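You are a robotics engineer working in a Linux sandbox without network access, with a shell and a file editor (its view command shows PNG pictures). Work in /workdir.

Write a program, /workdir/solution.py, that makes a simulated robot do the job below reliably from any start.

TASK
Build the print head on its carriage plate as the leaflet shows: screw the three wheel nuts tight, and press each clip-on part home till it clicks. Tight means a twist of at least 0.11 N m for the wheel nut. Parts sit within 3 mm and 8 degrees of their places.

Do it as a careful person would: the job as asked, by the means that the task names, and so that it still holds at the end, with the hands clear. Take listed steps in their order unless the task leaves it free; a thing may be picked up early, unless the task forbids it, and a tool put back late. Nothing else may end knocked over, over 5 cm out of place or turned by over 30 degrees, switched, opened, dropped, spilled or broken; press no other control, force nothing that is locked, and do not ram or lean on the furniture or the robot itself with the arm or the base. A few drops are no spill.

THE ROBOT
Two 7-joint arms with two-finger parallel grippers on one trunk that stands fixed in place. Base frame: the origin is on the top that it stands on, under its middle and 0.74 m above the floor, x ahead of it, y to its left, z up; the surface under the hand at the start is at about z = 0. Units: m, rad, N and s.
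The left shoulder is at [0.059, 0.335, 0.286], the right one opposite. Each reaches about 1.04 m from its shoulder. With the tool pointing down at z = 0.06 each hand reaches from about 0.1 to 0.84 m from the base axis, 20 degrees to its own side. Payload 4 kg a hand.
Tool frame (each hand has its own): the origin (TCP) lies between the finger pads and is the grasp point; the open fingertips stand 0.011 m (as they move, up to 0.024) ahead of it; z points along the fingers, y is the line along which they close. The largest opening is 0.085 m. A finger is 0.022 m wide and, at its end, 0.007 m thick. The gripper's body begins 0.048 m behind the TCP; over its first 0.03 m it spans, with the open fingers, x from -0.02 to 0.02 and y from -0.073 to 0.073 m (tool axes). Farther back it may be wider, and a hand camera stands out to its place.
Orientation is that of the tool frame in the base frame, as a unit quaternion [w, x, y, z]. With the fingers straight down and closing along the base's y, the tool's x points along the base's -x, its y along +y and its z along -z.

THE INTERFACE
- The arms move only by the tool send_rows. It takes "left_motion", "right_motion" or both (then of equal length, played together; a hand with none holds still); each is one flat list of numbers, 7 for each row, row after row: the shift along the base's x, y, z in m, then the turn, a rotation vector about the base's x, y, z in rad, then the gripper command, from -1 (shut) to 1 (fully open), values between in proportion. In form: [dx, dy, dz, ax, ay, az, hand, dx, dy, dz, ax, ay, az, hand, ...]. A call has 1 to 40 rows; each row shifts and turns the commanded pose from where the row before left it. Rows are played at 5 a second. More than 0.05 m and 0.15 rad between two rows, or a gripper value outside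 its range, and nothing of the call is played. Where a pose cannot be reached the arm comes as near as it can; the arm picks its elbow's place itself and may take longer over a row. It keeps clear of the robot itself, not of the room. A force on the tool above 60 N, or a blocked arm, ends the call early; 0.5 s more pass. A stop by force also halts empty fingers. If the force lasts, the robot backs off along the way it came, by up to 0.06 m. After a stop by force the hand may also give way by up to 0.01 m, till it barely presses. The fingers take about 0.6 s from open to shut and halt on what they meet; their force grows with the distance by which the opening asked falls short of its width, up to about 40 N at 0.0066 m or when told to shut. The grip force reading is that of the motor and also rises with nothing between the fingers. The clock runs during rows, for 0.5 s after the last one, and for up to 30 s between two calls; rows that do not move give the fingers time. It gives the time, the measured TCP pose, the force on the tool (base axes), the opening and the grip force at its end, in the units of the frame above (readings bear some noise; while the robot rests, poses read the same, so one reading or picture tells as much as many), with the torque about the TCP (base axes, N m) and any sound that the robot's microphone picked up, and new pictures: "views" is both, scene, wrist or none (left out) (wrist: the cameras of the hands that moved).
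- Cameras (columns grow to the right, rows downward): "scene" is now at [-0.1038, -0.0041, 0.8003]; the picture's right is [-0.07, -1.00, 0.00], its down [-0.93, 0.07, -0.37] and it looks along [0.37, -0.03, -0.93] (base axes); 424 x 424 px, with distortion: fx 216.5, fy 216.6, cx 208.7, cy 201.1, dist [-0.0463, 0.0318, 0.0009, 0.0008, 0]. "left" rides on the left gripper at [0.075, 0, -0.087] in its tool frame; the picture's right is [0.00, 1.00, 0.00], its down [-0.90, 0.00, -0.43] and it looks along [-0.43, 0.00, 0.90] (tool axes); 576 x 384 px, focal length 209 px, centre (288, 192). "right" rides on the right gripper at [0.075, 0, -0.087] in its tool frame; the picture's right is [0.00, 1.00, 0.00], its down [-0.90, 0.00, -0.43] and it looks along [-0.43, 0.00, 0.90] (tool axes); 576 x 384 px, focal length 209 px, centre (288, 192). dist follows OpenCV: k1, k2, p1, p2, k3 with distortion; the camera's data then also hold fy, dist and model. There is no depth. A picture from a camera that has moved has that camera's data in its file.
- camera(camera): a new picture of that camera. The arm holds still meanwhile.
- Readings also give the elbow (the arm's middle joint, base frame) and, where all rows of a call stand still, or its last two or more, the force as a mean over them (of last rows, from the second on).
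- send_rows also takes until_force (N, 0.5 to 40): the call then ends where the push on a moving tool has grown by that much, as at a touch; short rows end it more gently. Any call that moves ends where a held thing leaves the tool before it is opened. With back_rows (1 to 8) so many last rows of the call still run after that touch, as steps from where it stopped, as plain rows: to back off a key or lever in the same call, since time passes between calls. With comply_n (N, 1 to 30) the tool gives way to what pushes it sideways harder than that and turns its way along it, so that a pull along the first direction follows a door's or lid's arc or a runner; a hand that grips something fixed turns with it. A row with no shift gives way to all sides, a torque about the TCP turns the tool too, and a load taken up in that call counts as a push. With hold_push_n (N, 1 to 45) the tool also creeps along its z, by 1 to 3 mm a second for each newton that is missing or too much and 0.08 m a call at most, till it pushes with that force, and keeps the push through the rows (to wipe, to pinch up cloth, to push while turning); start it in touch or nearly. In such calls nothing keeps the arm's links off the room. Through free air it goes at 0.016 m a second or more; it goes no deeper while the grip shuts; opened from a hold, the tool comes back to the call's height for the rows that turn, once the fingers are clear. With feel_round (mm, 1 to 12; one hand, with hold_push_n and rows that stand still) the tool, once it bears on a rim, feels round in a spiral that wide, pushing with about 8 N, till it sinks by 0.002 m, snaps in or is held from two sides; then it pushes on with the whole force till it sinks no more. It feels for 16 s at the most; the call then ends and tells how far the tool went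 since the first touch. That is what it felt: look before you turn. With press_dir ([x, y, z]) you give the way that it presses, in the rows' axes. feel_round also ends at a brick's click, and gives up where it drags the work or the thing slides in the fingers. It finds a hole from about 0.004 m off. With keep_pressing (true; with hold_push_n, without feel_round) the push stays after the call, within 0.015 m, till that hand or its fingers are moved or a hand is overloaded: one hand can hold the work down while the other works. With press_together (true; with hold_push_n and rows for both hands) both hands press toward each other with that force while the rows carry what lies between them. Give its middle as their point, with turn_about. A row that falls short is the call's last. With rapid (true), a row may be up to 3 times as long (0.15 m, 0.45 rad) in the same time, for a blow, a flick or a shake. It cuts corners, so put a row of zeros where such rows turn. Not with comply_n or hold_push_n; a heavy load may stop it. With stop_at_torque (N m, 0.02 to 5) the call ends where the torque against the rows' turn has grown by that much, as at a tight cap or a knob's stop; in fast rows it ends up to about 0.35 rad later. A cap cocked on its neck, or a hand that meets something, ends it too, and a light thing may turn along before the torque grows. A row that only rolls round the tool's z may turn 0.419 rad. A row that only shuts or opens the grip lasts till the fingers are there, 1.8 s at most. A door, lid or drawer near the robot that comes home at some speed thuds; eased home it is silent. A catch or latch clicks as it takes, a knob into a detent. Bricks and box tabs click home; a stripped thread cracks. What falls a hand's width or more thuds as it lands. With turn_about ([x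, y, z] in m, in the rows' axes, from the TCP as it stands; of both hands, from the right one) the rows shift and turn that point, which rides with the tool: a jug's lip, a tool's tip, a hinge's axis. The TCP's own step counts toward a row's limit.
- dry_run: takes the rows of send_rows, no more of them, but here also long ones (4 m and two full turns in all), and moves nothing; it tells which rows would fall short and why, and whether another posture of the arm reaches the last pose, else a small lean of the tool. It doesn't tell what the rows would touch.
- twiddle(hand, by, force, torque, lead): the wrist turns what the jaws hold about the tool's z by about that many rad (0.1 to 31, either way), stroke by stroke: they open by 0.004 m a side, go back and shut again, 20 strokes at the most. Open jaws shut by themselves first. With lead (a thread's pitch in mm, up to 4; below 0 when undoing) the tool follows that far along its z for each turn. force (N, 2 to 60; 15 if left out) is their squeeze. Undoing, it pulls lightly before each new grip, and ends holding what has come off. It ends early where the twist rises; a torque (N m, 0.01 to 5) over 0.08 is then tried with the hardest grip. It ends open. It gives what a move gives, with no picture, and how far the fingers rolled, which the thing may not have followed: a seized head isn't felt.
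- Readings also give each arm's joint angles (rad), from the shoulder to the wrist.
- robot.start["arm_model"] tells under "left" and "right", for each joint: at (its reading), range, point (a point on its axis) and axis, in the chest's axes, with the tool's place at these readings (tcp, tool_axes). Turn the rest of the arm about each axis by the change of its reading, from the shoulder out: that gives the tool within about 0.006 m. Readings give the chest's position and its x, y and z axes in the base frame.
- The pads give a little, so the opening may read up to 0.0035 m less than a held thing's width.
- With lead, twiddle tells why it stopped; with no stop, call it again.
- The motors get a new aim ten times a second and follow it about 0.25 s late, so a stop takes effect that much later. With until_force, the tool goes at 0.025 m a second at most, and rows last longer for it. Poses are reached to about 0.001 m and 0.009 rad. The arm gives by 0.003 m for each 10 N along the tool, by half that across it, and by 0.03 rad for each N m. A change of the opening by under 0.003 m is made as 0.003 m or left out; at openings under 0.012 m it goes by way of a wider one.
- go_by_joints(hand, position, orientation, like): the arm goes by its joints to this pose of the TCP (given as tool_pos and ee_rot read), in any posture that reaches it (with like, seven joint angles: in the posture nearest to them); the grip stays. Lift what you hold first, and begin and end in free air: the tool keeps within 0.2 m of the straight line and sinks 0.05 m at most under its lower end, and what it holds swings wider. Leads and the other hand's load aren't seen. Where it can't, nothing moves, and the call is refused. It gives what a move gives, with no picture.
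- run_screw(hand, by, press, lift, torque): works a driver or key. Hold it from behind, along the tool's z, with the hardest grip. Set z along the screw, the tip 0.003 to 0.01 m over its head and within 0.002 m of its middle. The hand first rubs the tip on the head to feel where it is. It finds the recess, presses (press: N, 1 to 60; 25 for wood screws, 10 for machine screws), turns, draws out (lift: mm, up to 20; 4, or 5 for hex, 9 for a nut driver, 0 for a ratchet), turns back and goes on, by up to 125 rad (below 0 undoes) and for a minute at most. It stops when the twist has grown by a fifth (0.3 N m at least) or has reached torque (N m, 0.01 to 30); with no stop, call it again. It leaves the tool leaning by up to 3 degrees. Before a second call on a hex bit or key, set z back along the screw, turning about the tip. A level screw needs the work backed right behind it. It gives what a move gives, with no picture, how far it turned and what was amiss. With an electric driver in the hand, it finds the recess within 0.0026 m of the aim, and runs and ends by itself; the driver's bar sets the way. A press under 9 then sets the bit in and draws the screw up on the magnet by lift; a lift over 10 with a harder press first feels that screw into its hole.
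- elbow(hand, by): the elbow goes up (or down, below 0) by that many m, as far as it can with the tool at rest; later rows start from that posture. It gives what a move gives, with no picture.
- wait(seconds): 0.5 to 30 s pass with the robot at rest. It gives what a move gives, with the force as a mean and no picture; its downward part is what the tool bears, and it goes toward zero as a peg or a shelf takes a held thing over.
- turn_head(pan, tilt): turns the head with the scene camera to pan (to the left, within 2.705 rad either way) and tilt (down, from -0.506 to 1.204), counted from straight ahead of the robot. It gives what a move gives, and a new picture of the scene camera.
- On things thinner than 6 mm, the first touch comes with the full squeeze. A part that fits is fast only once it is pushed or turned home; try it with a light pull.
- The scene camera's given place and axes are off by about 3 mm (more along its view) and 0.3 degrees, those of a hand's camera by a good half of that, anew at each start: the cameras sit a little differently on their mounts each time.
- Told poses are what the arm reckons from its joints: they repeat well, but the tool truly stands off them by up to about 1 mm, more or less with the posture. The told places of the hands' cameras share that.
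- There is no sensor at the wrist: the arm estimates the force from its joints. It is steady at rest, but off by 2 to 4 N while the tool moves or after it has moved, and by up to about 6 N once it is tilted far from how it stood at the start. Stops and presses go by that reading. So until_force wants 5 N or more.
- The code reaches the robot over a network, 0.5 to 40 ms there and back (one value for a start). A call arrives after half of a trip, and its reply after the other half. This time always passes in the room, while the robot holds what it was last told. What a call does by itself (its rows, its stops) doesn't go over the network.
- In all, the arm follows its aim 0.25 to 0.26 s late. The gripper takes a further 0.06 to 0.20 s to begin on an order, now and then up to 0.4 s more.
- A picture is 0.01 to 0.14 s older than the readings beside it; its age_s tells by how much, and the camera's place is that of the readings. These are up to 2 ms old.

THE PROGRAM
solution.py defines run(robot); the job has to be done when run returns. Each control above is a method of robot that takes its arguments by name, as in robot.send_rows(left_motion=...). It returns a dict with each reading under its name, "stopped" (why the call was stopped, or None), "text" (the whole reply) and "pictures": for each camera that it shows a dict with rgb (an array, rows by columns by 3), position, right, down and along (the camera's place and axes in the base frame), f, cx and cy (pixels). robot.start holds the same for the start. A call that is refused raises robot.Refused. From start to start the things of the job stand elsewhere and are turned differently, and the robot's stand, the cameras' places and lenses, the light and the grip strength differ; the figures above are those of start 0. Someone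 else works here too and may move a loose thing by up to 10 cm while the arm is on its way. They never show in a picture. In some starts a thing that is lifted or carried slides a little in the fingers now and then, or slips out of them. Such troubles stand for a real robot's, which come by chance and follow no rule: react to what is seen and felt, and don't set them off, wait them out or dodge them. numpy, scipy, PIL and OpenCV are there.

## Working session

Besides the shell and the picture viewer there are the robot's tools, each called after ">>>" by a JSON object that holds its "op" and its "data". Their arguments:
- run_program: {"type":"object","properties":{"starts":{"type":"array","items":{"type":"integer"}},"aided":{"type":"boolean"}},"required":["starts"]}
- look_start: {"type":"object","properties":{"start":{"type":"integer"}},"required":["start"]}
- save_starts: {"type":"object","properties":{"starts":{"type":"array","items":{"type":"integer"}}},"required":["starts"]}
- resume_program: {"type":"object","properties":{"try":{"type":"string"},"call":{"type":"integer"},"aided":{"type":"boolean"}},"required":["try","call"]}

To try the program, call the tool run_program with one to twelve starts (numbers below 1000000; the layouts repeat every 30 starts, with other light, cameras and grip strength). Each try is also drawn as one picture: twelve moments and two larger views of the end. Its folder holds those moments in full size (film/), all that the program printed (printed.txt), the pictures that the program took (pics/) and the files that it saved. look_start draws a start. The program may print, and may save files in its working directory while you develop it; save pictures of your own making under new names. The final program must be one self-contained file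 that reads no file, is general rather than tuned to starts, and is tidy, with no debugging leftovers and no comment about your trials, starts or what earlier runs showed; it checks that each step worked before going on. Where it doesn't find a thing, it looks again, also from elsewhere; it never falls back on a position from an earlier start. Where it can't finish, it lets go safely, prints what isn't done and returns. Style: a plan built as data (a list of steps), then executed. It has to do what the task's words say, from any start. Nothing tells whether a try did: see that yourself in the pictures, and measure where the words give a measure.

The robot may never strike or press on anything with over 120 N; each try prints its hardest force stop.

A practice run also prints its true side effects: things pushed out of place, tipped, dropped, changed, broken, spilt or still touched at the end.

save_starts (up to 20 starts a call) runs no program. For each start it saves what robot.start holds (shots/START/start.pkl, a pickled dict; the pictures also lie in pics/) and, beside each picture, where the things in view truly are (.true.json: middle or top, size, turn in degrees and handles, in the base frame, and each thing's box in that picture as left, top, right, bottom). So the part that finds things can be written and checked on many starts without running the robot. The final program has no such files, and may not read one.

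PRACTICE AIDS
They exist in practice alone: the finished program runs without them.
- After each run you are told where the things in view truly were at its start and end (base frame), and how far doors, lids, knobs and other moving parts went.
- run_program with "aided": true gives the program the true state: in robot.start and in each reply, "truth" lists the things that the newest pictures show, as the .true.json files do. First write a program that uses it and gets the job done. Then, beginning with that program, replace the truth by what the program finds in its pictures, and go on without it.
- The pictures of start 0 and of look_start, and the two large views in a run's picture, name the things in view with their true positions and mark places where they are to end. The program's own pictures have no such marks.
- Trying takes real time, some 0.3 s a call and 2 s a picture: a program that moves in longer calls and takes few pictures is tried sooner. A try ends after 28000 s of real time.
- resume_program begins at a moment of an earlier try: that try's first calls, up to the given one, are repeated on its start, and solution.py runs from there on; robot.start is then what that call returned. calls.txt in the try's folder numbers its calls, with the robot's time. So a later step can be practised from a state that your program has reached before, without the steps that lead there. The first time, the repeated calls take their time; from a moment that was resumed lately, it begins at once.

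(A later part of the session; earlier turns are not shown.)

```bash
cd /workdir; grep -v "joints allow" runs/013_start19/log.txt | cut -c1-210 | grep -v "~ send_rows stopped: stopped in row" | head -330
```

```text
[0 0s c1] swing left [ 2.02 -0.7   1.33  1.74  0.68  1.59  2.4 ]
[1 7s c1] swing right [ 0.11  0.38 -0.58  1.46  0.21  1.36  2.44]
[2 14s c1] survey 0
[36 73s c14] board left [317.55  54.53  13.    -0.03   0.09 -90.04] trim [ 0.29 -2.96  0.77 -0.31 -0.07  0.02]
[36 73s c14] board right [317.71  54.99  13.    -0.02   0.17 -89.73] trim [-1.28 -1.43 -0.59 -0.4   0.25 -0.02]
[36 73s c14] found saddle [ 245.76 -124.22   24.59] up [0. 0. 1.] score 0.54
[36 73s c14] found guard [ 320.57 -277.69   13.37] up [ 0. -0.  1.] score 0.70
[36 73s c14] found probe [298.67 444.97   7.46] up [-0. -0.  1.] score 0.62
[36 73s c14] found nut [412.8  383.8   15.93] up [-0.  0.  1.] score 0.74
[36 73s c14] found nut [364.86 380.77  15.94] up [-0.  0.  1.] score 0.73
[36 73s c14] found nut [434.83 340.73  15.91] up [-0.  0.  1.] score 0.70
[36 73s c14] found blower [ 454.53 -178.57   15.31] up [-0. -0.  1.] score 0.66
[36 73s c14] found fan [ 330.53 -122.83   13.81] up [0. 0. 1.] score 0.72
[36 73s c14] found clamp [ 182.25 -312.54    5.52] up [0. 0. 1.] score 0.69
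[36 73s c14] found hot end [ 139.64 -151.97   11.07] up [0. 0. 1.] score 0.44
[36 73s c14] found spacer [320.66 -38.27  13.94] up [-0. -0.  1.] score 0.82
[36 73s c14] found spacer [257.33 184.41  13.95] up [-0.  0.  1.] score 0.74
[36 73s c14] found spacer [257.6  294.95  13.95] up [-0.  0.  1.] score 0.63
[36 73s c14] found wheel [355.61 335.75  13.82] up [0. 0. 1.] score 0.67
[36 73s c14] found wheel [298.26 242.52  13.93] up [-0. -0.  1.] score 0.65
[36 73s c14] found wheel [143.18 301.2    5.03] up [-0.  0.  1.] score 0.42
[36 73s c14] found shroud [ 402.95 -274.18   27.6 ] up [ 0. -0.  1.] score 0.59
[36 73s c14] found belt grip [444.02 -35.97  16.42] up [ 0. -0.  1.] score 0.58
[36 73s c14] found belt grip [470.61 267.33  16.47] up [-0. -0.  1.] score 0.53
[36 73s c14] ===== 0 spacer
[38 86s c16] examined spacer [320.39 -38.08  13.99] up [-0. -0.  1.] score 0.73 moved 0.3 | truth off [-0.61 -0.08 -0.01] yaw 0 tilt 0
[38 86s c16] take left direct cost 1.4 lean 0 slide 4.0 depth 3.0 w 12 open 24
[40 92s c16]   lower True [ 0.44  0.27 -1.13] turn [-0.16  0.17  0.06]
[41 92s c16]   last look 0.65 area 472
[43 93s c16]   hold [-0.31 -0.39  0.  ] y -0.39 agree 0.51/78 like 0.45 tilted [ 0.02 -0.27 -0.   -3.14 -0.    0.  ] 0.52
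[44 94s c16]   width 0.0115 joints [ 1.26  0.62  0.46  1.79 -0.36  0.81 -2.17]
[46 98s c16]   hold [-0.06  0.33  0.  ] y -0.06 agree 0.66/76 like 0.56 tilted [ 0.   -0.24 -0.   -1.63 -0.    0.  ] 0.69
[46 98s c16]   seat [ 0.06  0.7  -0.   -0.   -0.    0.  ]
[48 103s c16]   push 8 rel [ 0.47 -0.27 -0.07] F [ 0.1  0.4 -0.8] clicks 0 w 0.0115
[51 105s c16]   sits [ 0.28  0.53 -0.01 -0.    0.    0.  ] agree 0.52/112 like 0.42 | truth off [-1.41 -0.51 -0.05] yaw 0 tilt 0
[51 105s c16] ===== 1 spacer
[54 113s c16] examined spacer [257.9  185.17  13.99] up [-0. -0.  1.] score 0.77 moved 0.9 | truth off [-0.1   0.17 -0.01] yaw 0 tilt 0
[54 113s c16] take right direct cost 2.2 lean 0 slide 0.0 depth 3.0 w 12 open 24
[56 117s c16]   lower True [ 0.79 -0.07 -0.33] turn [ 0.14 -0.07  0.31]
[57 117s c16]   last look 0.68 area 464
[59 118s c16]   hold [0.13 0.55 0.  ] y 0.55 agree 0.74/77 like 0.59 tilted [ 0.   -0.12 -0.   -1.   -0.   -0.  ] 0.75
[60 120s c16]   width 0.012 joints [ 1.11  0.78 -0.15  1.4   0.13  0.97 -0.73]
[62 122s c16]   hold [-0.31  0.64  0.  ] y 1.18 agree 0.66/86 like 0.36 tilted [ 0.   -0.07 -0.   -0.51  0.    0.  ] 0.66
[62 122s c16]   seat [ 0.59  0.53  0.    0.    0.   -0.15]
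[64 126s c16]   push 8 rel [-0.1   0.38 -0.13] F [-1.1 -1.   1.5] clicks 0 w 0.012
[67 128s c16]   sits [-0.23  0.04 -0.01 -0.    0.   -0.  ] agree 0.47/112 like 0.38 | truth off [-0.12 -0.75 -0.18] yaw 0 tilt 0
[67 128s c16] ===== 2 spacer
[70 134s c17] examined spacer [258.17 294.71  13.99] up [-0.  0.  1.] score 0.80 moved 0.6 | truth off [ 0.17 -0.29 -0.01] yaw 0 tilt 0
[70 134s c17] take left DETOUR up->[0. 0. 1.] cost 6.1 lean 15 slide 0.0 depth 1.8 w 12 open 24
[72 139s c17]   lower True [-0.63  0.29  0.26] turn [-0.12 -0.03  0.1 ]
[73 139s c17]   last look 0.78 area 463
[75 142s c17]   width 0.0115 joints [ 0.21  0.35 -0.02  2.32  0.06  0.73  0.08]
[75 142s c17] set down
[77 147s c17]   lower True [-0.3  -0.44  0.17] turn [-0.02 -0.06 -0.03]
[79 150s c17]   at spacer [417.33 194.02  14.  ] up [-0.  0.  1.] score 0.30
[81 152s c17] examined spacer [417.19 194.37  14.  ] up [-0. -0.  1.] score 0.84 moved 0.4 | truth off [ 0.19 -0.63 -0.  ] yaw 0 tilt 0
[81 152s c17] take left direct cost 0.3 lean 0 slide 0.0 depth 3.0 w 12 open 24
[83 156s c17]   lower True [ 0.01  0.33 -0.13] turn [ 0.02 -0.11  0.23]
[84 156s c17]   last look 0.72 area 473
[86 157s c18]   hold [0.06 0.15 0.  ] y 0.15 agree 0.67/75 like 0.55 tilted [-0.    0.05  0.    0.4   0.    0.  ] 0.66
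[87 159s c18]   width 0.012 joints [ 0.45  0.47  0.12  2.02 -0.09  0.65 -0.52]
[89 160s c18]   hold [-0.08  0.    0.  ] y 0.15 agree 0.71/75 like 0.56 tilted [-0.01 -0.15 -0.   -1.39  0.    0.  ] 0.73
[89 160s c18]   seat [-0.19  0.64 -0.   -0.    0.    0.01]
[91 165s c18]   push 8 rel [-0.34  0.44 -0.08] F [-0.5 -0.2 -1.3] clicks 0 w 0.012
[94 167s c18]   sits [-0.9   0.07 -0.01 -0.    0.    0.  ] agree 0.54/112 like 0.40 | truth off [-0.44 -1.48 -0.03] yaw 0 tilt 0
[94 167s c18] ===== 3 wheel
[96 171s c19] examined wheel [356.13 336.04  13.98] up [0. 0. 1.] score 0.74 moved 0.6 | truth off [ 0.13  0.04 -0.02] yaw 0 tilt 0
[96 171s c19] take left direct cost 0.7 lean -0 slide -0.0 depth 3.0 w 24 open 36
[98 176s c19]   lower True [-0.22 -0.24 -0.09] turn [ 0.05 -0.11 -0.29]
[99 176s c19]   last look 0.38 area 1226
[101 177s c19]   hold [ 0.08 -0.39 -0.  ] y -0.39 agree 0.23/183 like 0.42 tilted [ 0.02 -0.02 -0.   -1.8  -0.    0.  ] 0.24
[102 178s c19]   width 0.024 joints [ 0.2   0.34  0.28  2.29 -0.19  0.53 -0.56]
[104 181s c19]   hold [-0.57  0.54  0.01] y 0.15 agree 0.26/177 like 0.62 tilted [ 0.03  0.14 -0.    1.59 -0.    0.  ] 0.28
[104 181s c19]   seat [-0.39  0.53 -0.   -0.   -0.    0.06]
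[106 184s c19]   push 8 rel [-0.11 -0.37  0.23] F [-0.9 -1.3 -1.5] clicks 0 w 0.024
[109 187s c19]   sits [ 0.12  0.3  -0.02  0.    0.    0.  ] agree 0.30/196 like 0.59 | truth off [-0.4  -0.52 -0.05] yaw 0 tilt 0
[109 187s c19] ===== 4 wheel
[111 190s c20] examined wheel [299.03 242.68  13.99] up [-0.  0.  1.] score 0.79 moved 0.3 | truth off [ 0.03 -0.32 -0.01] yaw 0 tilt 0
[111 190s c20] take left direct cost 1.4 lean 0 slide 0.0 depth 3.0 w 24 open 36
[113 195s c20]   lower True [-0.23  0.22 -0.1 ] turn [ 0.03 -0.23  0.01]
[114 195s c20]   last look 0.44 area 1238
[116 196s c20]   hold [-0.13  0.1   0.01] y 0.1 agree 0.28/177 like 0.51 tilted [-0.01  0.14 -0.    1.15  0.    0.  ] 0.28
[117 198s c20]   width 0.0244 joints [ 0.45  0.28  0.13  2.4  -0.08  0.46 -0.56]
[119 200s c21]   hold [-0.28 -0.12  0.01] y -0.02 agree 0.27/180 like 0.69 tilted [ 0.02  0.04 -0.    0.93 -0.   -0.  ] 0.27
[119 200s c21]   seat [ 0.02  0.44 -0.   -0.   -0.   -0.12]
[121 204s c21]   push 8 rel [-0.19 -0.24 -0.06] F [ 0.7 -0.2 -1.2] clicks 0 w 0.0244
[124 206s c21]   sits [ 0.61  0.59 -0.02  0.    0.    0.  ] agree 0.30/196 like 0.60 | truth off [-0.45 -0.52 -0.1 ] yaw 0 tilt 0
[124 206s c21] ===== 5 wheel
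[126 210s c22] look_for wheel
[135 228s c22] looked around 4
[135 228s c23] survey 0
[156 260s c24] survey 0.7
[178 296s c26] survey -0.7
[200 333s c29]   now []
[200 333s c29] !! the wheel is not where it was
[200 333s c29] look_for wheel
[200 333s c29] survey 0
[212 358s c29] swing left [ 0.17  0.22  0.55  2.1  -0.16  0.86  0.47]
[223 372s c30]   now ['wheel [142.83 301.16   5.03] up [0. 0. 1.] score 0.46']
[226 381s c31] examined wheel [143.82 300.04   4.99] up [-0.  0.  1.] score 0.33 moved 1.5 | truth off [-0.18 -0.96 -0.01] yaw 0 tilt 0
[226 381s c32] take left DETOUR up->[-0. -0.  1.] cost 7.2 lean 38 slide 4.0 depth 1.8 w 24 open 36
[228 388s c32]   lower True [-0.39  0.42 -0.5 ] turn [ 0.21 -0.12 -0.03]
[229 388s c32]   last look 0.23 area 733
[231 390s c32]   width 0.024 joints [ 0.45  0.55 -0.29  2.38  0.24  0.91 -0.15]
[231 390s c32] set down
[233 396s c32]   lower True [ 0.44 -0.12  0.41] turn [ 0.16  0.01 -0.02]
[235 399s c32]   at wheel [418.13 194.38  14.  ] up [ 0. -0.  1.] score 0.30
[237 401s c32] examined wheel [416.19 195.64  13.99] up [-0. -0.  1.] score 0.82 moved 2.3 | truth off [ 0.19 -0.36 -0.01] yaw 0 tilt 0
[237 401s c33] take left direct cost 0.3 lean 0 slide -0.0 depth 3.0 w 24 open 36
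[239 406s c33]   lower True [-0.79  0.06  0.11] turn [ 0.24 -0.09  0.05]
[240 406s c33]   last look 0.36 area 1229
[242 407s c33]   hold [ 0.05 -0.06  0.  ] y -0.06 agree 0.27/177 like 0.51 tilted [-0.05  0.12 -0.    1.06  0.   -0.  ] 0.28
[243 408s c33]   width 0.024 joints [ 0.35  0.47 -0.01  2.02  0.01  0.65 -0.61]
[245 411s c33]   hold [-0.3   0.18  0.01] y 0.12 agree 0.26/177 like 0.58 tilted [ 0.02  0.13 -0.    1.35 -0.    0.  ] 0.26
[245 411s c33]   seat [-0.    0.59 -0.   -0.   -0.   -0.04]
[247 414s c33]   push 8 rel [-0.06  0.21 -0.02] F [-0.2  1.3 -1.1] clicks 0 w 0.024
[250 416s c33]   sits [-0.15  0.04 -0.02  0.   -0.    0.  ] agree 0.29/196 like 0.65 | truth off [-0.43 -0.49 -0.03] yaw 0 tilt 0
[250 416s c33] ===== 6 nut
[252 420s c33] examined nut [413.28 383.9   15.99] up [-0.  0.  1.] score 0.74 moved 0.2 | truth off [ 0.28 -0.1  -0.01] yaw 0 tilt 0
[252 420s c33] take left direct cost 0.3 lean -0 slide -0.0 depth 4.0 w 21 open 33
[254 424s c33]   lower True [-0.78  0.1  -0.49] turn [ 0.05 -0.1   0.21]
[255 424s c33]   last look 0.48 area 1044
[257 425s c33]   hold [-0.39 -0.47  0.  ] y -0.47 agree 0.47/91 like 0.48 tilted [ 0.02  2.26 -0.01  9.5   0.    0.  ] 0.66
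[258 427s c33]   width 0.0208 joints [ 0.02  0.43  0.23  2.1  -0.16  0.63 -0.67]
[260 429s c33]   hold [ 0.48 -0.11  0.  ] y -0.58 agree 0.44/91 like 0.29 tilted [-0.05  1.68 -0.    8.14 -0.   -0.  ] 0.57
[260 429s c33]   seat [-0.32  0.8  -0.   -0.    0.    0.02]
[262 432s c33]   push 8 rel [ 0.38 -0.09  4.72] F [ 0.2 -1.6 -0.1] clicks 0 w 0.0208
[265 434s c33]   sits [ 0.23 -1.56  0.    0.01 -0.    0.  ] agree 0.66/104 like 0.57 | truth off [-0.39 -0.52 -4.55] yaw 0 tilt 0
[265 434s c33] ===== 7 nut
[267 436s c33] examined nut [434.95 340.57  15.98] up [-0. -0.  1.] score 0.74 moved 0.4 | truth off [-0.05 -0.43 -0.02] yaw 0 tilt 0
[267 436s c33] take left direct cost 0.3 lean 0 slide 0.0 depth 4.0 w 21 open 33
[269 441s c33]   lower True [ 0.25 -0.37 -0.28] turn [ 0.03  0.26 -0.03]
[270 441s c33]   last look 0.54 area 1045
[272 442s c33]   hold [-0.13 -0.32  0.  ] y -0.32 agree 0.49/75 like 0.49 tilted [-0.05  1.88 -0.01  8.87 -0.   -0.  ] 0.70
[273 443s c33]   width 0.0204 joints [ 0.09  0.46  0.16  2.05 -0.11  0.64 -0.59]
[275 446s c33]   hold [-0.22  0.21  0.  ] y -0.11 agree 0.53/78 like 0.29 tilted [-0.04  1.54 -0.    8.79  0.    0.  ] 0.59
[275 446s c33]   seat [ 0.24  0.4  -0.   -0.   -0.   -0.06]
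[277 449s c33]   push 8 rel [-0.65 -0.06  4.75] F [ 1.7 -0.5 -0.8] clicks 0 w 0.0204
[280 451s c34]   sits [ 0.34 -2.24  0.    0.01 -0.   -0.  ] agree 0.63/104 like 0.58 | truth off [-0.43 -0.52 -4.6 ] yaw 0 tilt 0
[280 451s c34] ===== 8 nut
[282 454s c34] examined nut [365.21 380.67  15.99] up [-0.  0.  1.] score 0.73 moved 0.2 | truth off [ 0.21 -0.33 -0.01] yaw 0 tilt 0
[282 454s c34] take left direct cost 0.5 lean 0 slide 0.0 depth 4.0 w 21 open 33
[284 458s c34]   lower True [-0.01 -0.17  0.62] turn [ 0.2   0.11 -0.14]
[285 458s c34]   last look 0.50 area 1038
[287 460s c34]   hold [-0.24 -0.31  0.  ] y -0.31 agree 0.52/75 like 0.49 tilted [ 0.03  1.75 -0.    8.91 -0.    0.  ] 0.68
[288 461s c34]   width 0.0196 joints [ 0.05  0.35  0.27  2.24 -0.17  0.57 -0.69]
[290 464s c34]   hold [0.02 0.08 0.  ] y -0.23 agree 0.54/75 like 0.26 tilted [ 0.03  1.45 -0.01  7.69  0.    0.  ] 0.63
[290 464s c34]   seat [ 0.06  0.15 -0.   -0.   -0.   -0.14]
[292 466s c34]   push 8 rel [0.27 0.2  4.88] F [ 0.  -0.2 -0.1] clicks 0 w 0.0196
[295 469s c34]   sits [ 0.13 -1.99  0.    0.    0.    0.  ] agree 0.68/104 like 0.61 | truth off [-0.41 -0.5  -4.53] yaw 0 tilt 0
[295 469s c34] ===== 9 saddle
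[297 473s c34] examined saddle [ 245.08 -125.14   24.8 ] up [ 0. -0.  1.] score 0.68 moved 1.2 | truth off [-0.92 -1.14 -0.2 ] yaw -0 tilt 0
[297 473s c34] take left direct cost 2.2 lean 0 slide 0.0 depth 3.0 w 27 open 39
[299 478s c34]   lower True [0.5  0.83 0.5 ] turn [ 0.28  0.23 -0.06]
[300 478s c34]   last look 0.67 area 4590
[302 479s c34]   hold [-0.08  0.36  0.01] y 0.36 agree 0.59/250 like 0.66 tilted [-0.    0.03 -0.01  0.07 -0.   -0.  ] 0.59
[303 481s c34]   width 0.0268 joints [ 0.88  0.71 -0.49  1.64  0.41  0.89  0.21]
[305 486s c34]   hold [-0.21 -0.07  0.01] y 0.29 agree 0.58/250 like 0.63 tilted [-0.    0.02 -0.01  0.07 -0.   -0.  ] 0.58
[305 486s c34]   seat [ 0.32  0.32 -0.01 -0.   -0.   -0.03]
[307 488s c34]   push 8 rel [-0.16 -0.06  0.71] F [-0.1 -1.   0.3] clicks 0 w 0.0268
[309 490s c34]   push 28 rel [-0.06  0.04 -0.59] F [-0.7  0.1  0.5] clicks 1 w 0.0268
[312 492s c35]   sits [-0.27 -0.35 -0.03 -0.01 -0.   -0.06] agree 0.80/288 like 0.63 | truth off [-0.62 -0.45 -0.15] yaw 0 tilt 0
[312 492s c35] ===== 10 hot end
[314 495s c36] examined hot end [ 138.31 -152.8    10.1 ] up [0.   0.01 1.  ] score 0.49 moved 1.8 | truth off [-0.69 -0.8  -0.9 ] yaw 0 tilt 0
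[314 495s c36] take left direct cost 6.2 lean 1 slide 0.0 depth 3.0 w 22 open 34
[316 501s c36]   lower True [-0.3  -0.27 -0.65] turn [-0.2   0.03 -0.16]
[317 501s c36]   last look 0.54 area 2799
[319 502s c36]   hold [ 0.09  0.38 -0.01] y 0.38 agree 0.71/267 like 0.55 tilted [-0.   -0.09  0.01 -0.32  0.    0.02] 0.71
[320 504s c36]   width 0.0221 joints [ 1.27  0.66 -0.21  1.63  0.16  0.87 -0.83]
[322 511s c36]   hold [ 0.59 -0.43 -0.  ] y -0.05 agree 0.66/267 like 0.49 tilted [-0.01 -0.11  0.01 -0.37 -0.    0.01] 0.66
[322 511s c36]   seat [ 0.42 -0.89 -0.    0.   -0.   -0.01]
[324 513s c36]   push 8 rel [-0.44 -0.25 14.92] F [0.3 1.  0.3] clicks 1 w 0.0221
[325 515s c36]   push 12 rel [-0.84 -0.85 14.62] F [-0.1 -0.6 -1.7] clicks 1 w 0.0221
[326 520s c36] !! feel
[326 520s c36]   feel 10 rel [ 2.36  0.35 -0.88] F [ 0.  -0.7 -0.1] clicks 1 w 0.0221
[329 523s c36]   sits [-0.38  0.97 -0.01  0.02 -0.    0.04] agree 0.60/272 like 0.43 | truth off [-2.27 -1.45  0.05] yaw 0 tilt 0
[329 523s c36] ===== 11 clamp
[338 548s c36] looked around 4
[338 548s c38] examined clamp [ 183.06 -311.52    5.38] up [0. 0. 1.] score 0.75 moved 1.3 | truth off [ 1.06 -0.52 -0.62] yaw 0 tilt 0
[338 548s c38] take right DETOUR up->[-0. -0.  1.] cost 6.8 lean 30 slide 4.0 depth 2.5 w 34 open 46
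[340 556s c38]   lower True [ 0.21  1.   -0.42] turn [ 0.12 -0.02 -0.03]
[341 556s c38]   last look 0.26 area 1454
[343 559s c38]   width 0.034 joints [ 0.33  0.46  0.34  2.37 -0.18  0.87  0.18]
[343 559s c38] set down
[345 564s c38]   lower True [0.57 1.03 0.09] turn [-0.06 -0.21  0.09]
[347 567s c38]   at clamp [ 377.9  -184.53   14.5 ] up [-0.  0.  1.] score 0.30
[355 585s c38] looked around 4
[355 585s c39] examined clamp [ 375.62 -185.59   14.23] up [0. 0. 1.] score 0.79 moved 2.5 | truth off [-0.38 -0.59 -0.77] yaw 0 tilt 0
[355 585s c39] take right direct cost 0.9 lean 0 slide 0.0 depth 2.5 w 34 open 46
[357 593s c39]   lower True [-0.72  0.38  0.47] turn [0.22 0.06 0.01]
[358 593s c39]   last look 0.77 area 1477
[360 595s c39]   hold [ 0.08 -0.05  0.  ] y -0.05 agree 0.73/79 like 0.68 tilted [-0.07 -0.44 -0.01 -2.93 -0.   -0.  ] 0.84
[361 596s c39]   width 0.034 joints [ 0.61  0.42  0.24  2.14 -0.18  0.6   0.13]
[363 600s c39]   hold [0.57 1.14 0.  ] y 1.09 agree 0.72/92 like 0.42 tilted [ 0.02 -0.43  0.   -2.48  0.    0.  ] 0.81
[363 600s c39] !! slid clamp
[363 600s c39] set down
[366 606s c40]   lower True [-0.43 -0.02  0.14] turn [-0.22  0.03  0.1 ]
[368 608s c40]   at clamp [397.01 -85.63  14.5 ] up [0. 0. 1.] score 0.30
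[376 625s c40] looked around 4
[376 625s c41] examined clamp [396.58 -85.8   14.3 ] up [-0. -0.  1.] score 0.84 moved 0.5 | truth off [-0.42  0.2  -0.7 ] yaw -0 tilt 0
[376 625s c41] take right direct cost 0.7 lean -0 slide -0.0 depth 2.5 w 34 open 46
[378 632s c41]   lower True [-0.29 -0.8   0.3 ] turn [0.04 0.2  0.05]
[379 632s c41]   last look 0.69 area 1477
[381 633s c41]   hold [-0.44  0.    0.  ] y 0.0 agree 0.70/78 like 0.74 tilted [-0.24  0.34 -0.    3.74 -0.    0.01] 0.84
[382 634s c41]   width 0.034 joints [ 0.29  0.58 -0.47  1.89  0.37  0.75  1.84]
[384 637s c41]   hold [-0.12  0.   -0.  ] y 0.0 agree 0.78/78 like 0.66 tilted [-0.    0.26  0.    1.57 -0.    0.01] 0.83
[384 637s c41]   seat [-0.41  0.16 -0.    0.    0.   -0.05]
[386 640s c41]   push 8 rel [-0.29  0.17  0.46] F [-2.2  0.   2.1] clicks 0 w 0.034
[388 642s c41]   push 28 rel [-0.19  0.37 -0.94] F [-2.1  2.1  3.9] clicks 1 w 0.034
[391 644s c41]   sits [-0.49 -0.31 -0.03  0.01 -0.   -0.05] agree 0.86/110 like 0.53 | truth off [-1.32 -0.15 -0.07] yaw -0 tilt 0
[391 644s c41] ===== 12 shroud
[393 647s c41] examined shroud [ 403.39 -274.08   27.63] up [ 0. -0.  1.] score 0.65 moved 0.5 | truth off [ 0.39 -0.08 -0.37] yaw -1 tilt 0
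[393 647s c41] take right direct cost 0.7 lean 0 slide -0.0 depth 5.0 w 36 open 48
[395 651s c41]   lower True [ 0.71 -0.33 -0.26] turn [ 0.1  -0.05  0.02]
[396 651s c42]   last look 0.55 area 4334
[398 652s c42]   hold [ 0.21 -0.37  0.03] y -0.37 agree 0.53/333 like 0.48 tilted [-0.04  1.2  -0.02  1.63  0.   -0.  ] 0.58
[399 654s c42]   width 0.036 joints [-0.07  0.4  -0.3   2.09  0.19  0.67  1.65]
[401 657s c42]   hold [-0.39  0.11  0.02] y -0.26 agree 0.47/331 like 0.35 tilted [ 0.01  1.05 -0.    1.4  -0.    0.  ] 0.49
[401 657s c42]   seat [-0.51 -0.25 -0.    0.    0.   -0.03]
[403 661s c42]   push 8 rel [-0.19 -0.05  2.6 ] F [ 0.3 -0.2  2.7] clicks 1 w 0.036
[405 663s c42]   push 28 rel [ 0.21 -0.15  1.5 ] F [-0.4  1.4  1.9] clicks 2 w 0.036
[408 666s c42]   sits [-0.72 -1.02 -0.09 -0.01  0.01 -0.74] agree 0.45/326 like 0.49 | truth off [-0.25 -0.24 -0.16] yaw -0 tilt 0
[408 666s c42] ===== 13 fan
[410 669s c42] examined fan [ 330.53 -122.97   13.96] up [ 0. -0.  1.] score 0.62 moved 0.8 | truth off [-0.47  0.03 -0.04] yaw -0 tilt 0
[410 669s c42] take right direct cost 0.7 lean 0 slide -0.0 depth 2.5 w 30 open 42
[412 674s c42]   lower True [-0.63 -0.44 -0.11] turn [ 0.11  0.12 -0.05]
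[413 674s c42]   last look 0.58 area 2514
[415 675s c42]   hold [-0.13 -0.2   0.01] y -0.2 agree 0.67/114 like 0.66 tilted [-0.02 -0.73 -0.01 -2.79  0.   -0.  ] 0.73
[416 676s c42]   width 0.03 joints [ 0.17  0.5  -0.64  2.13  0.49  0.66  2.05]
[418 679s c42]   hold [ 0.2  -0.13  0.01] y -0.34 agree 0.66/115 like 0.36 tilted [ 0.02 -0.34 -0.   -1.72 -0.    0.  ] 0.68
[418 679s c42]   seat [-0.33 -0.91 -0.    0.   -0.   -0.02]
[420 682s c42]   push 8 rel [-0.22  0.12  1.05] F [-1.6  1.2  2.1] clicks 2 w 0.03
[422 684s c42]   push 28 rel [0.18 0.42 1.05] F [-1.7  0.9  2.4] clicks 2 w 0.03
[427 692s c42]   push 40 rel [0.08 0.52 5.35] F [-1.8  0.6  2.4] clicks 3 w 0.0161
[427 692s c42]   press_top 40 -0.65
[429 692s c42]   sits [-0.47 -0.51  0.01  0.01 -0.    0.8 ] agree 0.69/91 like 0.69 | truth off [-0.21 -0.28  0.09] yaw -0 tilt 0
[429 692s c42] ===== 14 guard
[431 696s c42] examined guard [ 321.25 -277.27   13.32] up [ 0. -0.  1.] score 0.78 moved 0.8 | truth off [ 0.25 -0.27 -0.68] yaw 0 tilt 0
[431 696s c42] take right direct cost 1.7 lean 0 slide -0.0 depth 2.5 w 36 open 48
[433 701s c42]   lower True [-0.05 -0.13  0.25] turn [ 0.09 -0.07 -0.33]
[434 701s c42]   last look 0.75 area 3383
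[436 702s c43]   hold [-0.04 -0.4   0.  ] y -0.4 agree 0.89/107 like 0.76 tilted [-0.    0.05 -0.01  0.27  0.   -0.  ] 0.90
[437 704s c43]   width 0.0355 joints [-0.04  0.31 -0.29  2.36  0.19  0.49  1.43]
[439 707s c43]   hold [0.91 0.43 0.01] y 0.02 agree 0.71/107 like 0.51 tilted [-0.1  -0.08 -0.   -0.98 -0.    0.  ] 0.77
[439 707s c43]   seat [-0.55 -1.03 -0.    0.   -0.    0.01]
[441 710s c43]   push 8 rel [ 0.19 -0.02  1.15] F [-2.8 -0.9  2.4] clicks 3 w 0.0355
[443 712s c43]   push 28 rel [ 0.09 -0.42 -0.15] F [-3.1  1.4  1.6] clicks 4 w 0.0355
[446 714s c43]   sits [-0.12 -0.64 -0.06 -0.01 -0.    0.46] agree 0.72/149 like 0.58 | truth off [-0.2  -0.28 -0.26] yaw -0 tilt 0
[446 714s c43] ===== 15 blower
[448 719s c43] examined blower [ 455.44 -178.4    15.45] up [-0.  0.  1.] score 0.70 moved 0.2 | truth off [ 0.44 -0.4  -0.55] yaw 0 tilt 0
[448 719s c43] take right direct cost 3.1 lean -0 slide 7.5 depth 0.5 w 30 open 42
[450 723s c43]   lower True [-0.57 -0.29 -0.  ] turn [0.21 0.12 0.04]
[451 723s c43]   last look 0.67 area 4012
[453 725s c43]   hold [0.22 0.42 0.03] y 0.41 agree 0.68/210 like 0.70 tilted [ 0.33 -0.09 -0.02  0.02 -2.   -0.03] 0.71
[454 726s c43]   width 0.03 joints [ 0.25  0.52 -0.07  1.92  0.05  0.71  0.76]
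[456 729s c43]   hold [ 0.42 -0.41  0.03] y -0.0 agree 0.75/212 like 0.72 tilted [ 0.44 -0.02 -0.03  0.02 -1.59 -0.03] 0.77
[456 729s c43]   seat [ 0.02 -0.42 -0.   -0.    0.   -0.01]
[458 731s c43]   push 8 rel [0.19 0.1  0.91] F [-1.4  0.2  4. ] clicks 4 w 0.03
[460 733s c43]   push 28 rel [ 0.19 -0.5   0.71] F [-0.1  0.   4.4] clicks 4 w 0.03
[465 740s c43]   push 40 rel [-0.21 20.4   7.11] F [-1.4  0.8  0.5] clicks 5 w 0.0156
[465 740s c43]   press_top 40 -0.57
[467 741s c43]   sits [-0.08 -0.23 -0.05  0.01  0.01 -0.75] agree 0.87/177 like 0.65 | truth off [ 0.44  0.15 -0.47] yaw -0 tilt 0
[467 741s c43] ===== 16 probe
[476 761s c43] looked around 4
[476 761s c46] examined probe [298.5  445.23   7.13] up [0. 0. 1.] score 0.66 moved 0.5 | truth off [-0.5   0.23  0.13] yaw -172 tilt 90
[476 761s c46] take left direct cost 2.2 lean -0 slide 0.0 depth -1.0 w 14 open 26
[478 773s c46]   lower True [0.52 0.18 0.96] turn [-0.2  -0.28 -0.15]
[479 773s c46]   last look 0.57 area 1325
[481 774s c46]   hold [ 0.18 -0.21 -0.  ] y -0.21 agree 0.65/127 like 0.63 tilted [-0.01  0.1   0.    0.36  0.   -0.02] 0.66
[482 775s c46]   width 0.0149 joints [-0.37  0.29  0.09  2.34 -0.05  0.53  0.29]
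[484 779s c46]   hold [ 0.05  0.1  -0.  ] y -0.11 agree 0.53/127 like 0.48 tilted [ 0.03  0.02  0.   -1.36  0.   -0.01] 0.55
[484 779s c46]   seat [ 0.56 -0.17  0.   -0.    0.    0.03]
[486 781s c46]   push 8 rel [ 0.01 -0.21  2.84] F [-1.8  0.7 -2.2] clicks 1 w 0.0149
[487 783s c46]   push 28 rel [ 0.01 -0.21  2.64] F [-0.2 -0.4 -1. ] clicks 1 w 0.0149
[488 800s c46] !! feel
[488 800s c46]   feel 25 rel [ 0.51 -3.31  2.64] F [3.7 1.2 7.6] clicks 1 w 0.0149
[489 801s c46] set down
[491 806s c46]   lower True [0.24 0.12 0.32] turn [ 0.15 -0.08  0.34]
[493 808s c46]   at probe [417.8  194.66  16.5 ] up [-0. -0.  1.] score 0.30
[501 824s c46] looked around 4
[501 824s c49] examined probe [417.09 194.38  16.32] up [-0.  0.  1.] score 0.69 moved 0.8 | truth off [ 0.09 -0.62  0.32] yaw 179 tilt 90
[501 824s c49] take left direct cost 0.8 lean 0 slide 0.0 depth -1.0 w 14 open 26
[503 832s c49]   lower True [ 0.33  0.15 -0.63] turn [-0.28  0.18  0.03]
[504 832s c49]   last look 0.63 area 1443
[506 833s c49]   hold [-0.25  0.59  0.  ] y 0.59 agree 0.46/185 like 0.53 tilted [-0.   -0.22  0.   -0.91  0.   -0.  ] 0.46
[507 835s c49]   width 0.0149 joints [-0.18  0.6  -0.74  1.98  0.58  0.78  1.69]
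[509 838s c49]   hold [-0.1  -0.26  0.  ] y 0.32 agree 0.50/184 like 0.55 tilted [ 0.   -0.32  0.   -1.2   0.   -0.01] 0.50
[509 838s c49]   seat [ 1.03 -0.71  0.    0.   -0.   -0.03]
[511 840s c49]   push 8 rel [0.33 0.75 3.74] F [-2.  -1.3 -0.2] clicks 1 w 0.0149
[512 842s c49]   push 28 rel [0.23 0.45 3.44] F [-0.2 -1.2 -0.6] clicks 1 w 0.0149
[513 859s c49] !! feel
[513 859s c49]   feel 25 rel [ 0.43 -2.95  3.54] F [ 2.1 -2.8  6.7] clicks 1 w 0.0149
[514 860s c49] set down
[516 866s c49]   lower True [ 0.84 -0.21 -0.48] turn [-0.08 -0.13 -0.11]
[518 868s c49]   at probe [418.53 194.3   16.5 ] up [-0.  0.  1.] score 0.30
[526 884s c49] looked around 4
[526 884s c52] examined probe [418.89 194.98  15.74] up [ 1.  0. -0.] score 0.82 moved 1.1 | truth off [-0.11 -0.02 -0.26] yaw -26 tilt 90
[526 884s c52] take left DETOUR up->[ 0. -1. -0.] cost 26.9 lean 30 slide 4.0 depth 3.0 w 15 open 27
[528 899s c52]   !travel off left [420.09 195.74  97.35] [ 2.31 -2.04  0.05] [-0.04 -0.11  0.15] [ 0.65  0.5  -0.13  2.26  1.22  0.61  0.72]
[529 899s c52] !! the hand is stopped short of the probe
[537 916s c53] looked around 4
[537 916s c56] examined probe [418.85 195.27  16.03] up [0. 0. 1.] score 0.69 moved 0.4 | truth off [-0.15  0.27  0.03] yaw 179 tilt 90
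[537 916s c56] take left direct cost 0.7 lean -0 slide -0.0 depth -1.0 w 14 open 26
[539 926s c56]   lower True [-1.06 -0.17 -0.35] turn [-0.21 -0.11 -0.28]
[540 926s c56]   last look 0.54 area 1367
[542 928s c56]   hold [ 0.05 -0.14  0.  ] y -0.14 agree 0.50/129 like 0.41 tilted [ 0.01  0.03 -0.    0.73  0.   -0.02] 0.51
[543 929s c56]   width 0.0151 joints [ 0.58  0.48  0.33  2.   -0.24  0.69 -0.64]
[545 931s c56]   hold [-0.1  -0.26  0.  ] y -0.41 agree 0.51/128 like 0.38 tilted [-0.    0.05  0.    0.48  0.   -0.01] 0.52
[545 931s c56]   seat [ 0.38  0.16 -0.   -0.    0.    0.05]
[547 934s c56]   push 8 rel [-0.79 -0.23  3.55] F [-1.3 -0.9 -0.3] clicks 1 w 0.0151
[548 935s c56]   push 28 rel [-0.69 -0.23  3.45] F [-1.3 -0.5 -0.5] clicks 1 w 0.0151
[549 952s c56] !! feel
[549 952s c56]   feel 25 rel [2.81 0.47 3.25] F [-1.8  4.1  8.7] clicks 1 w 0.0151
[550 953s c56] set down
[552 959s c56]   lower True [ 1.52 -0.56 -0.76] turn [-0.22 -0.06  0.33]
[554 961s c56]   at probe [419.18 193.84  16.5 ] up [ 0. -0.  1.] score 0.30
[562 977s c56] looked around 4
[562 977s c59] examined probe [418.2  193.16  15.81] up [ 1. -0. -0.] score 0.76 moved 1.4 | truth off [ 0.2  -0.84 -0.19] yaw 23 tilt 90
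[562 977s c59] take left DETOUR up->[-0. -1. -0.] cost 32.2 lean 45 slide 4.0 depth 3.0 w 15 open 27
[564 987s c59]   lower True [ 0.57 -0.55 -0.46] turn [0.12 0.42 0.24]
[565 987s c59]   last look 0.40 area 1099
[567 989s c59]   width 0.0151 joints [ 0.91  0.68 -0.07  2.14  1.11  0.94  0.39]
[567 989s c59] set down
[570 999s c60]   lower False [-0.53 -0.02  5.75] turn [-0.03  0.04 -0.11]
[572 1002s c60]   at probe [417.14 194.44  32.  ] up [ 0. -1. -0.] score 0.30
[581 1025s c60] looked around 4
[581 1025s c62] examined probe [416.67 195.49  31.94] up [ 0. -1. -0.] score 0.61 moved 1.2 | truth off [-0.33  0.49 -0.06] yaw 1 tilt 90
[581 1025s c62] take right DETOUR up->[ 0. -0.  1.] cost 25.0 lean -38 slide 4.0 depth -1.0 w 14 open 26
[583 1036s c62]   lower True [ 0.03 -0.72  0.57] turn [-0.02  0.02  0.1 ]
[584 1036s c62]   last look 0.39 area 725
```

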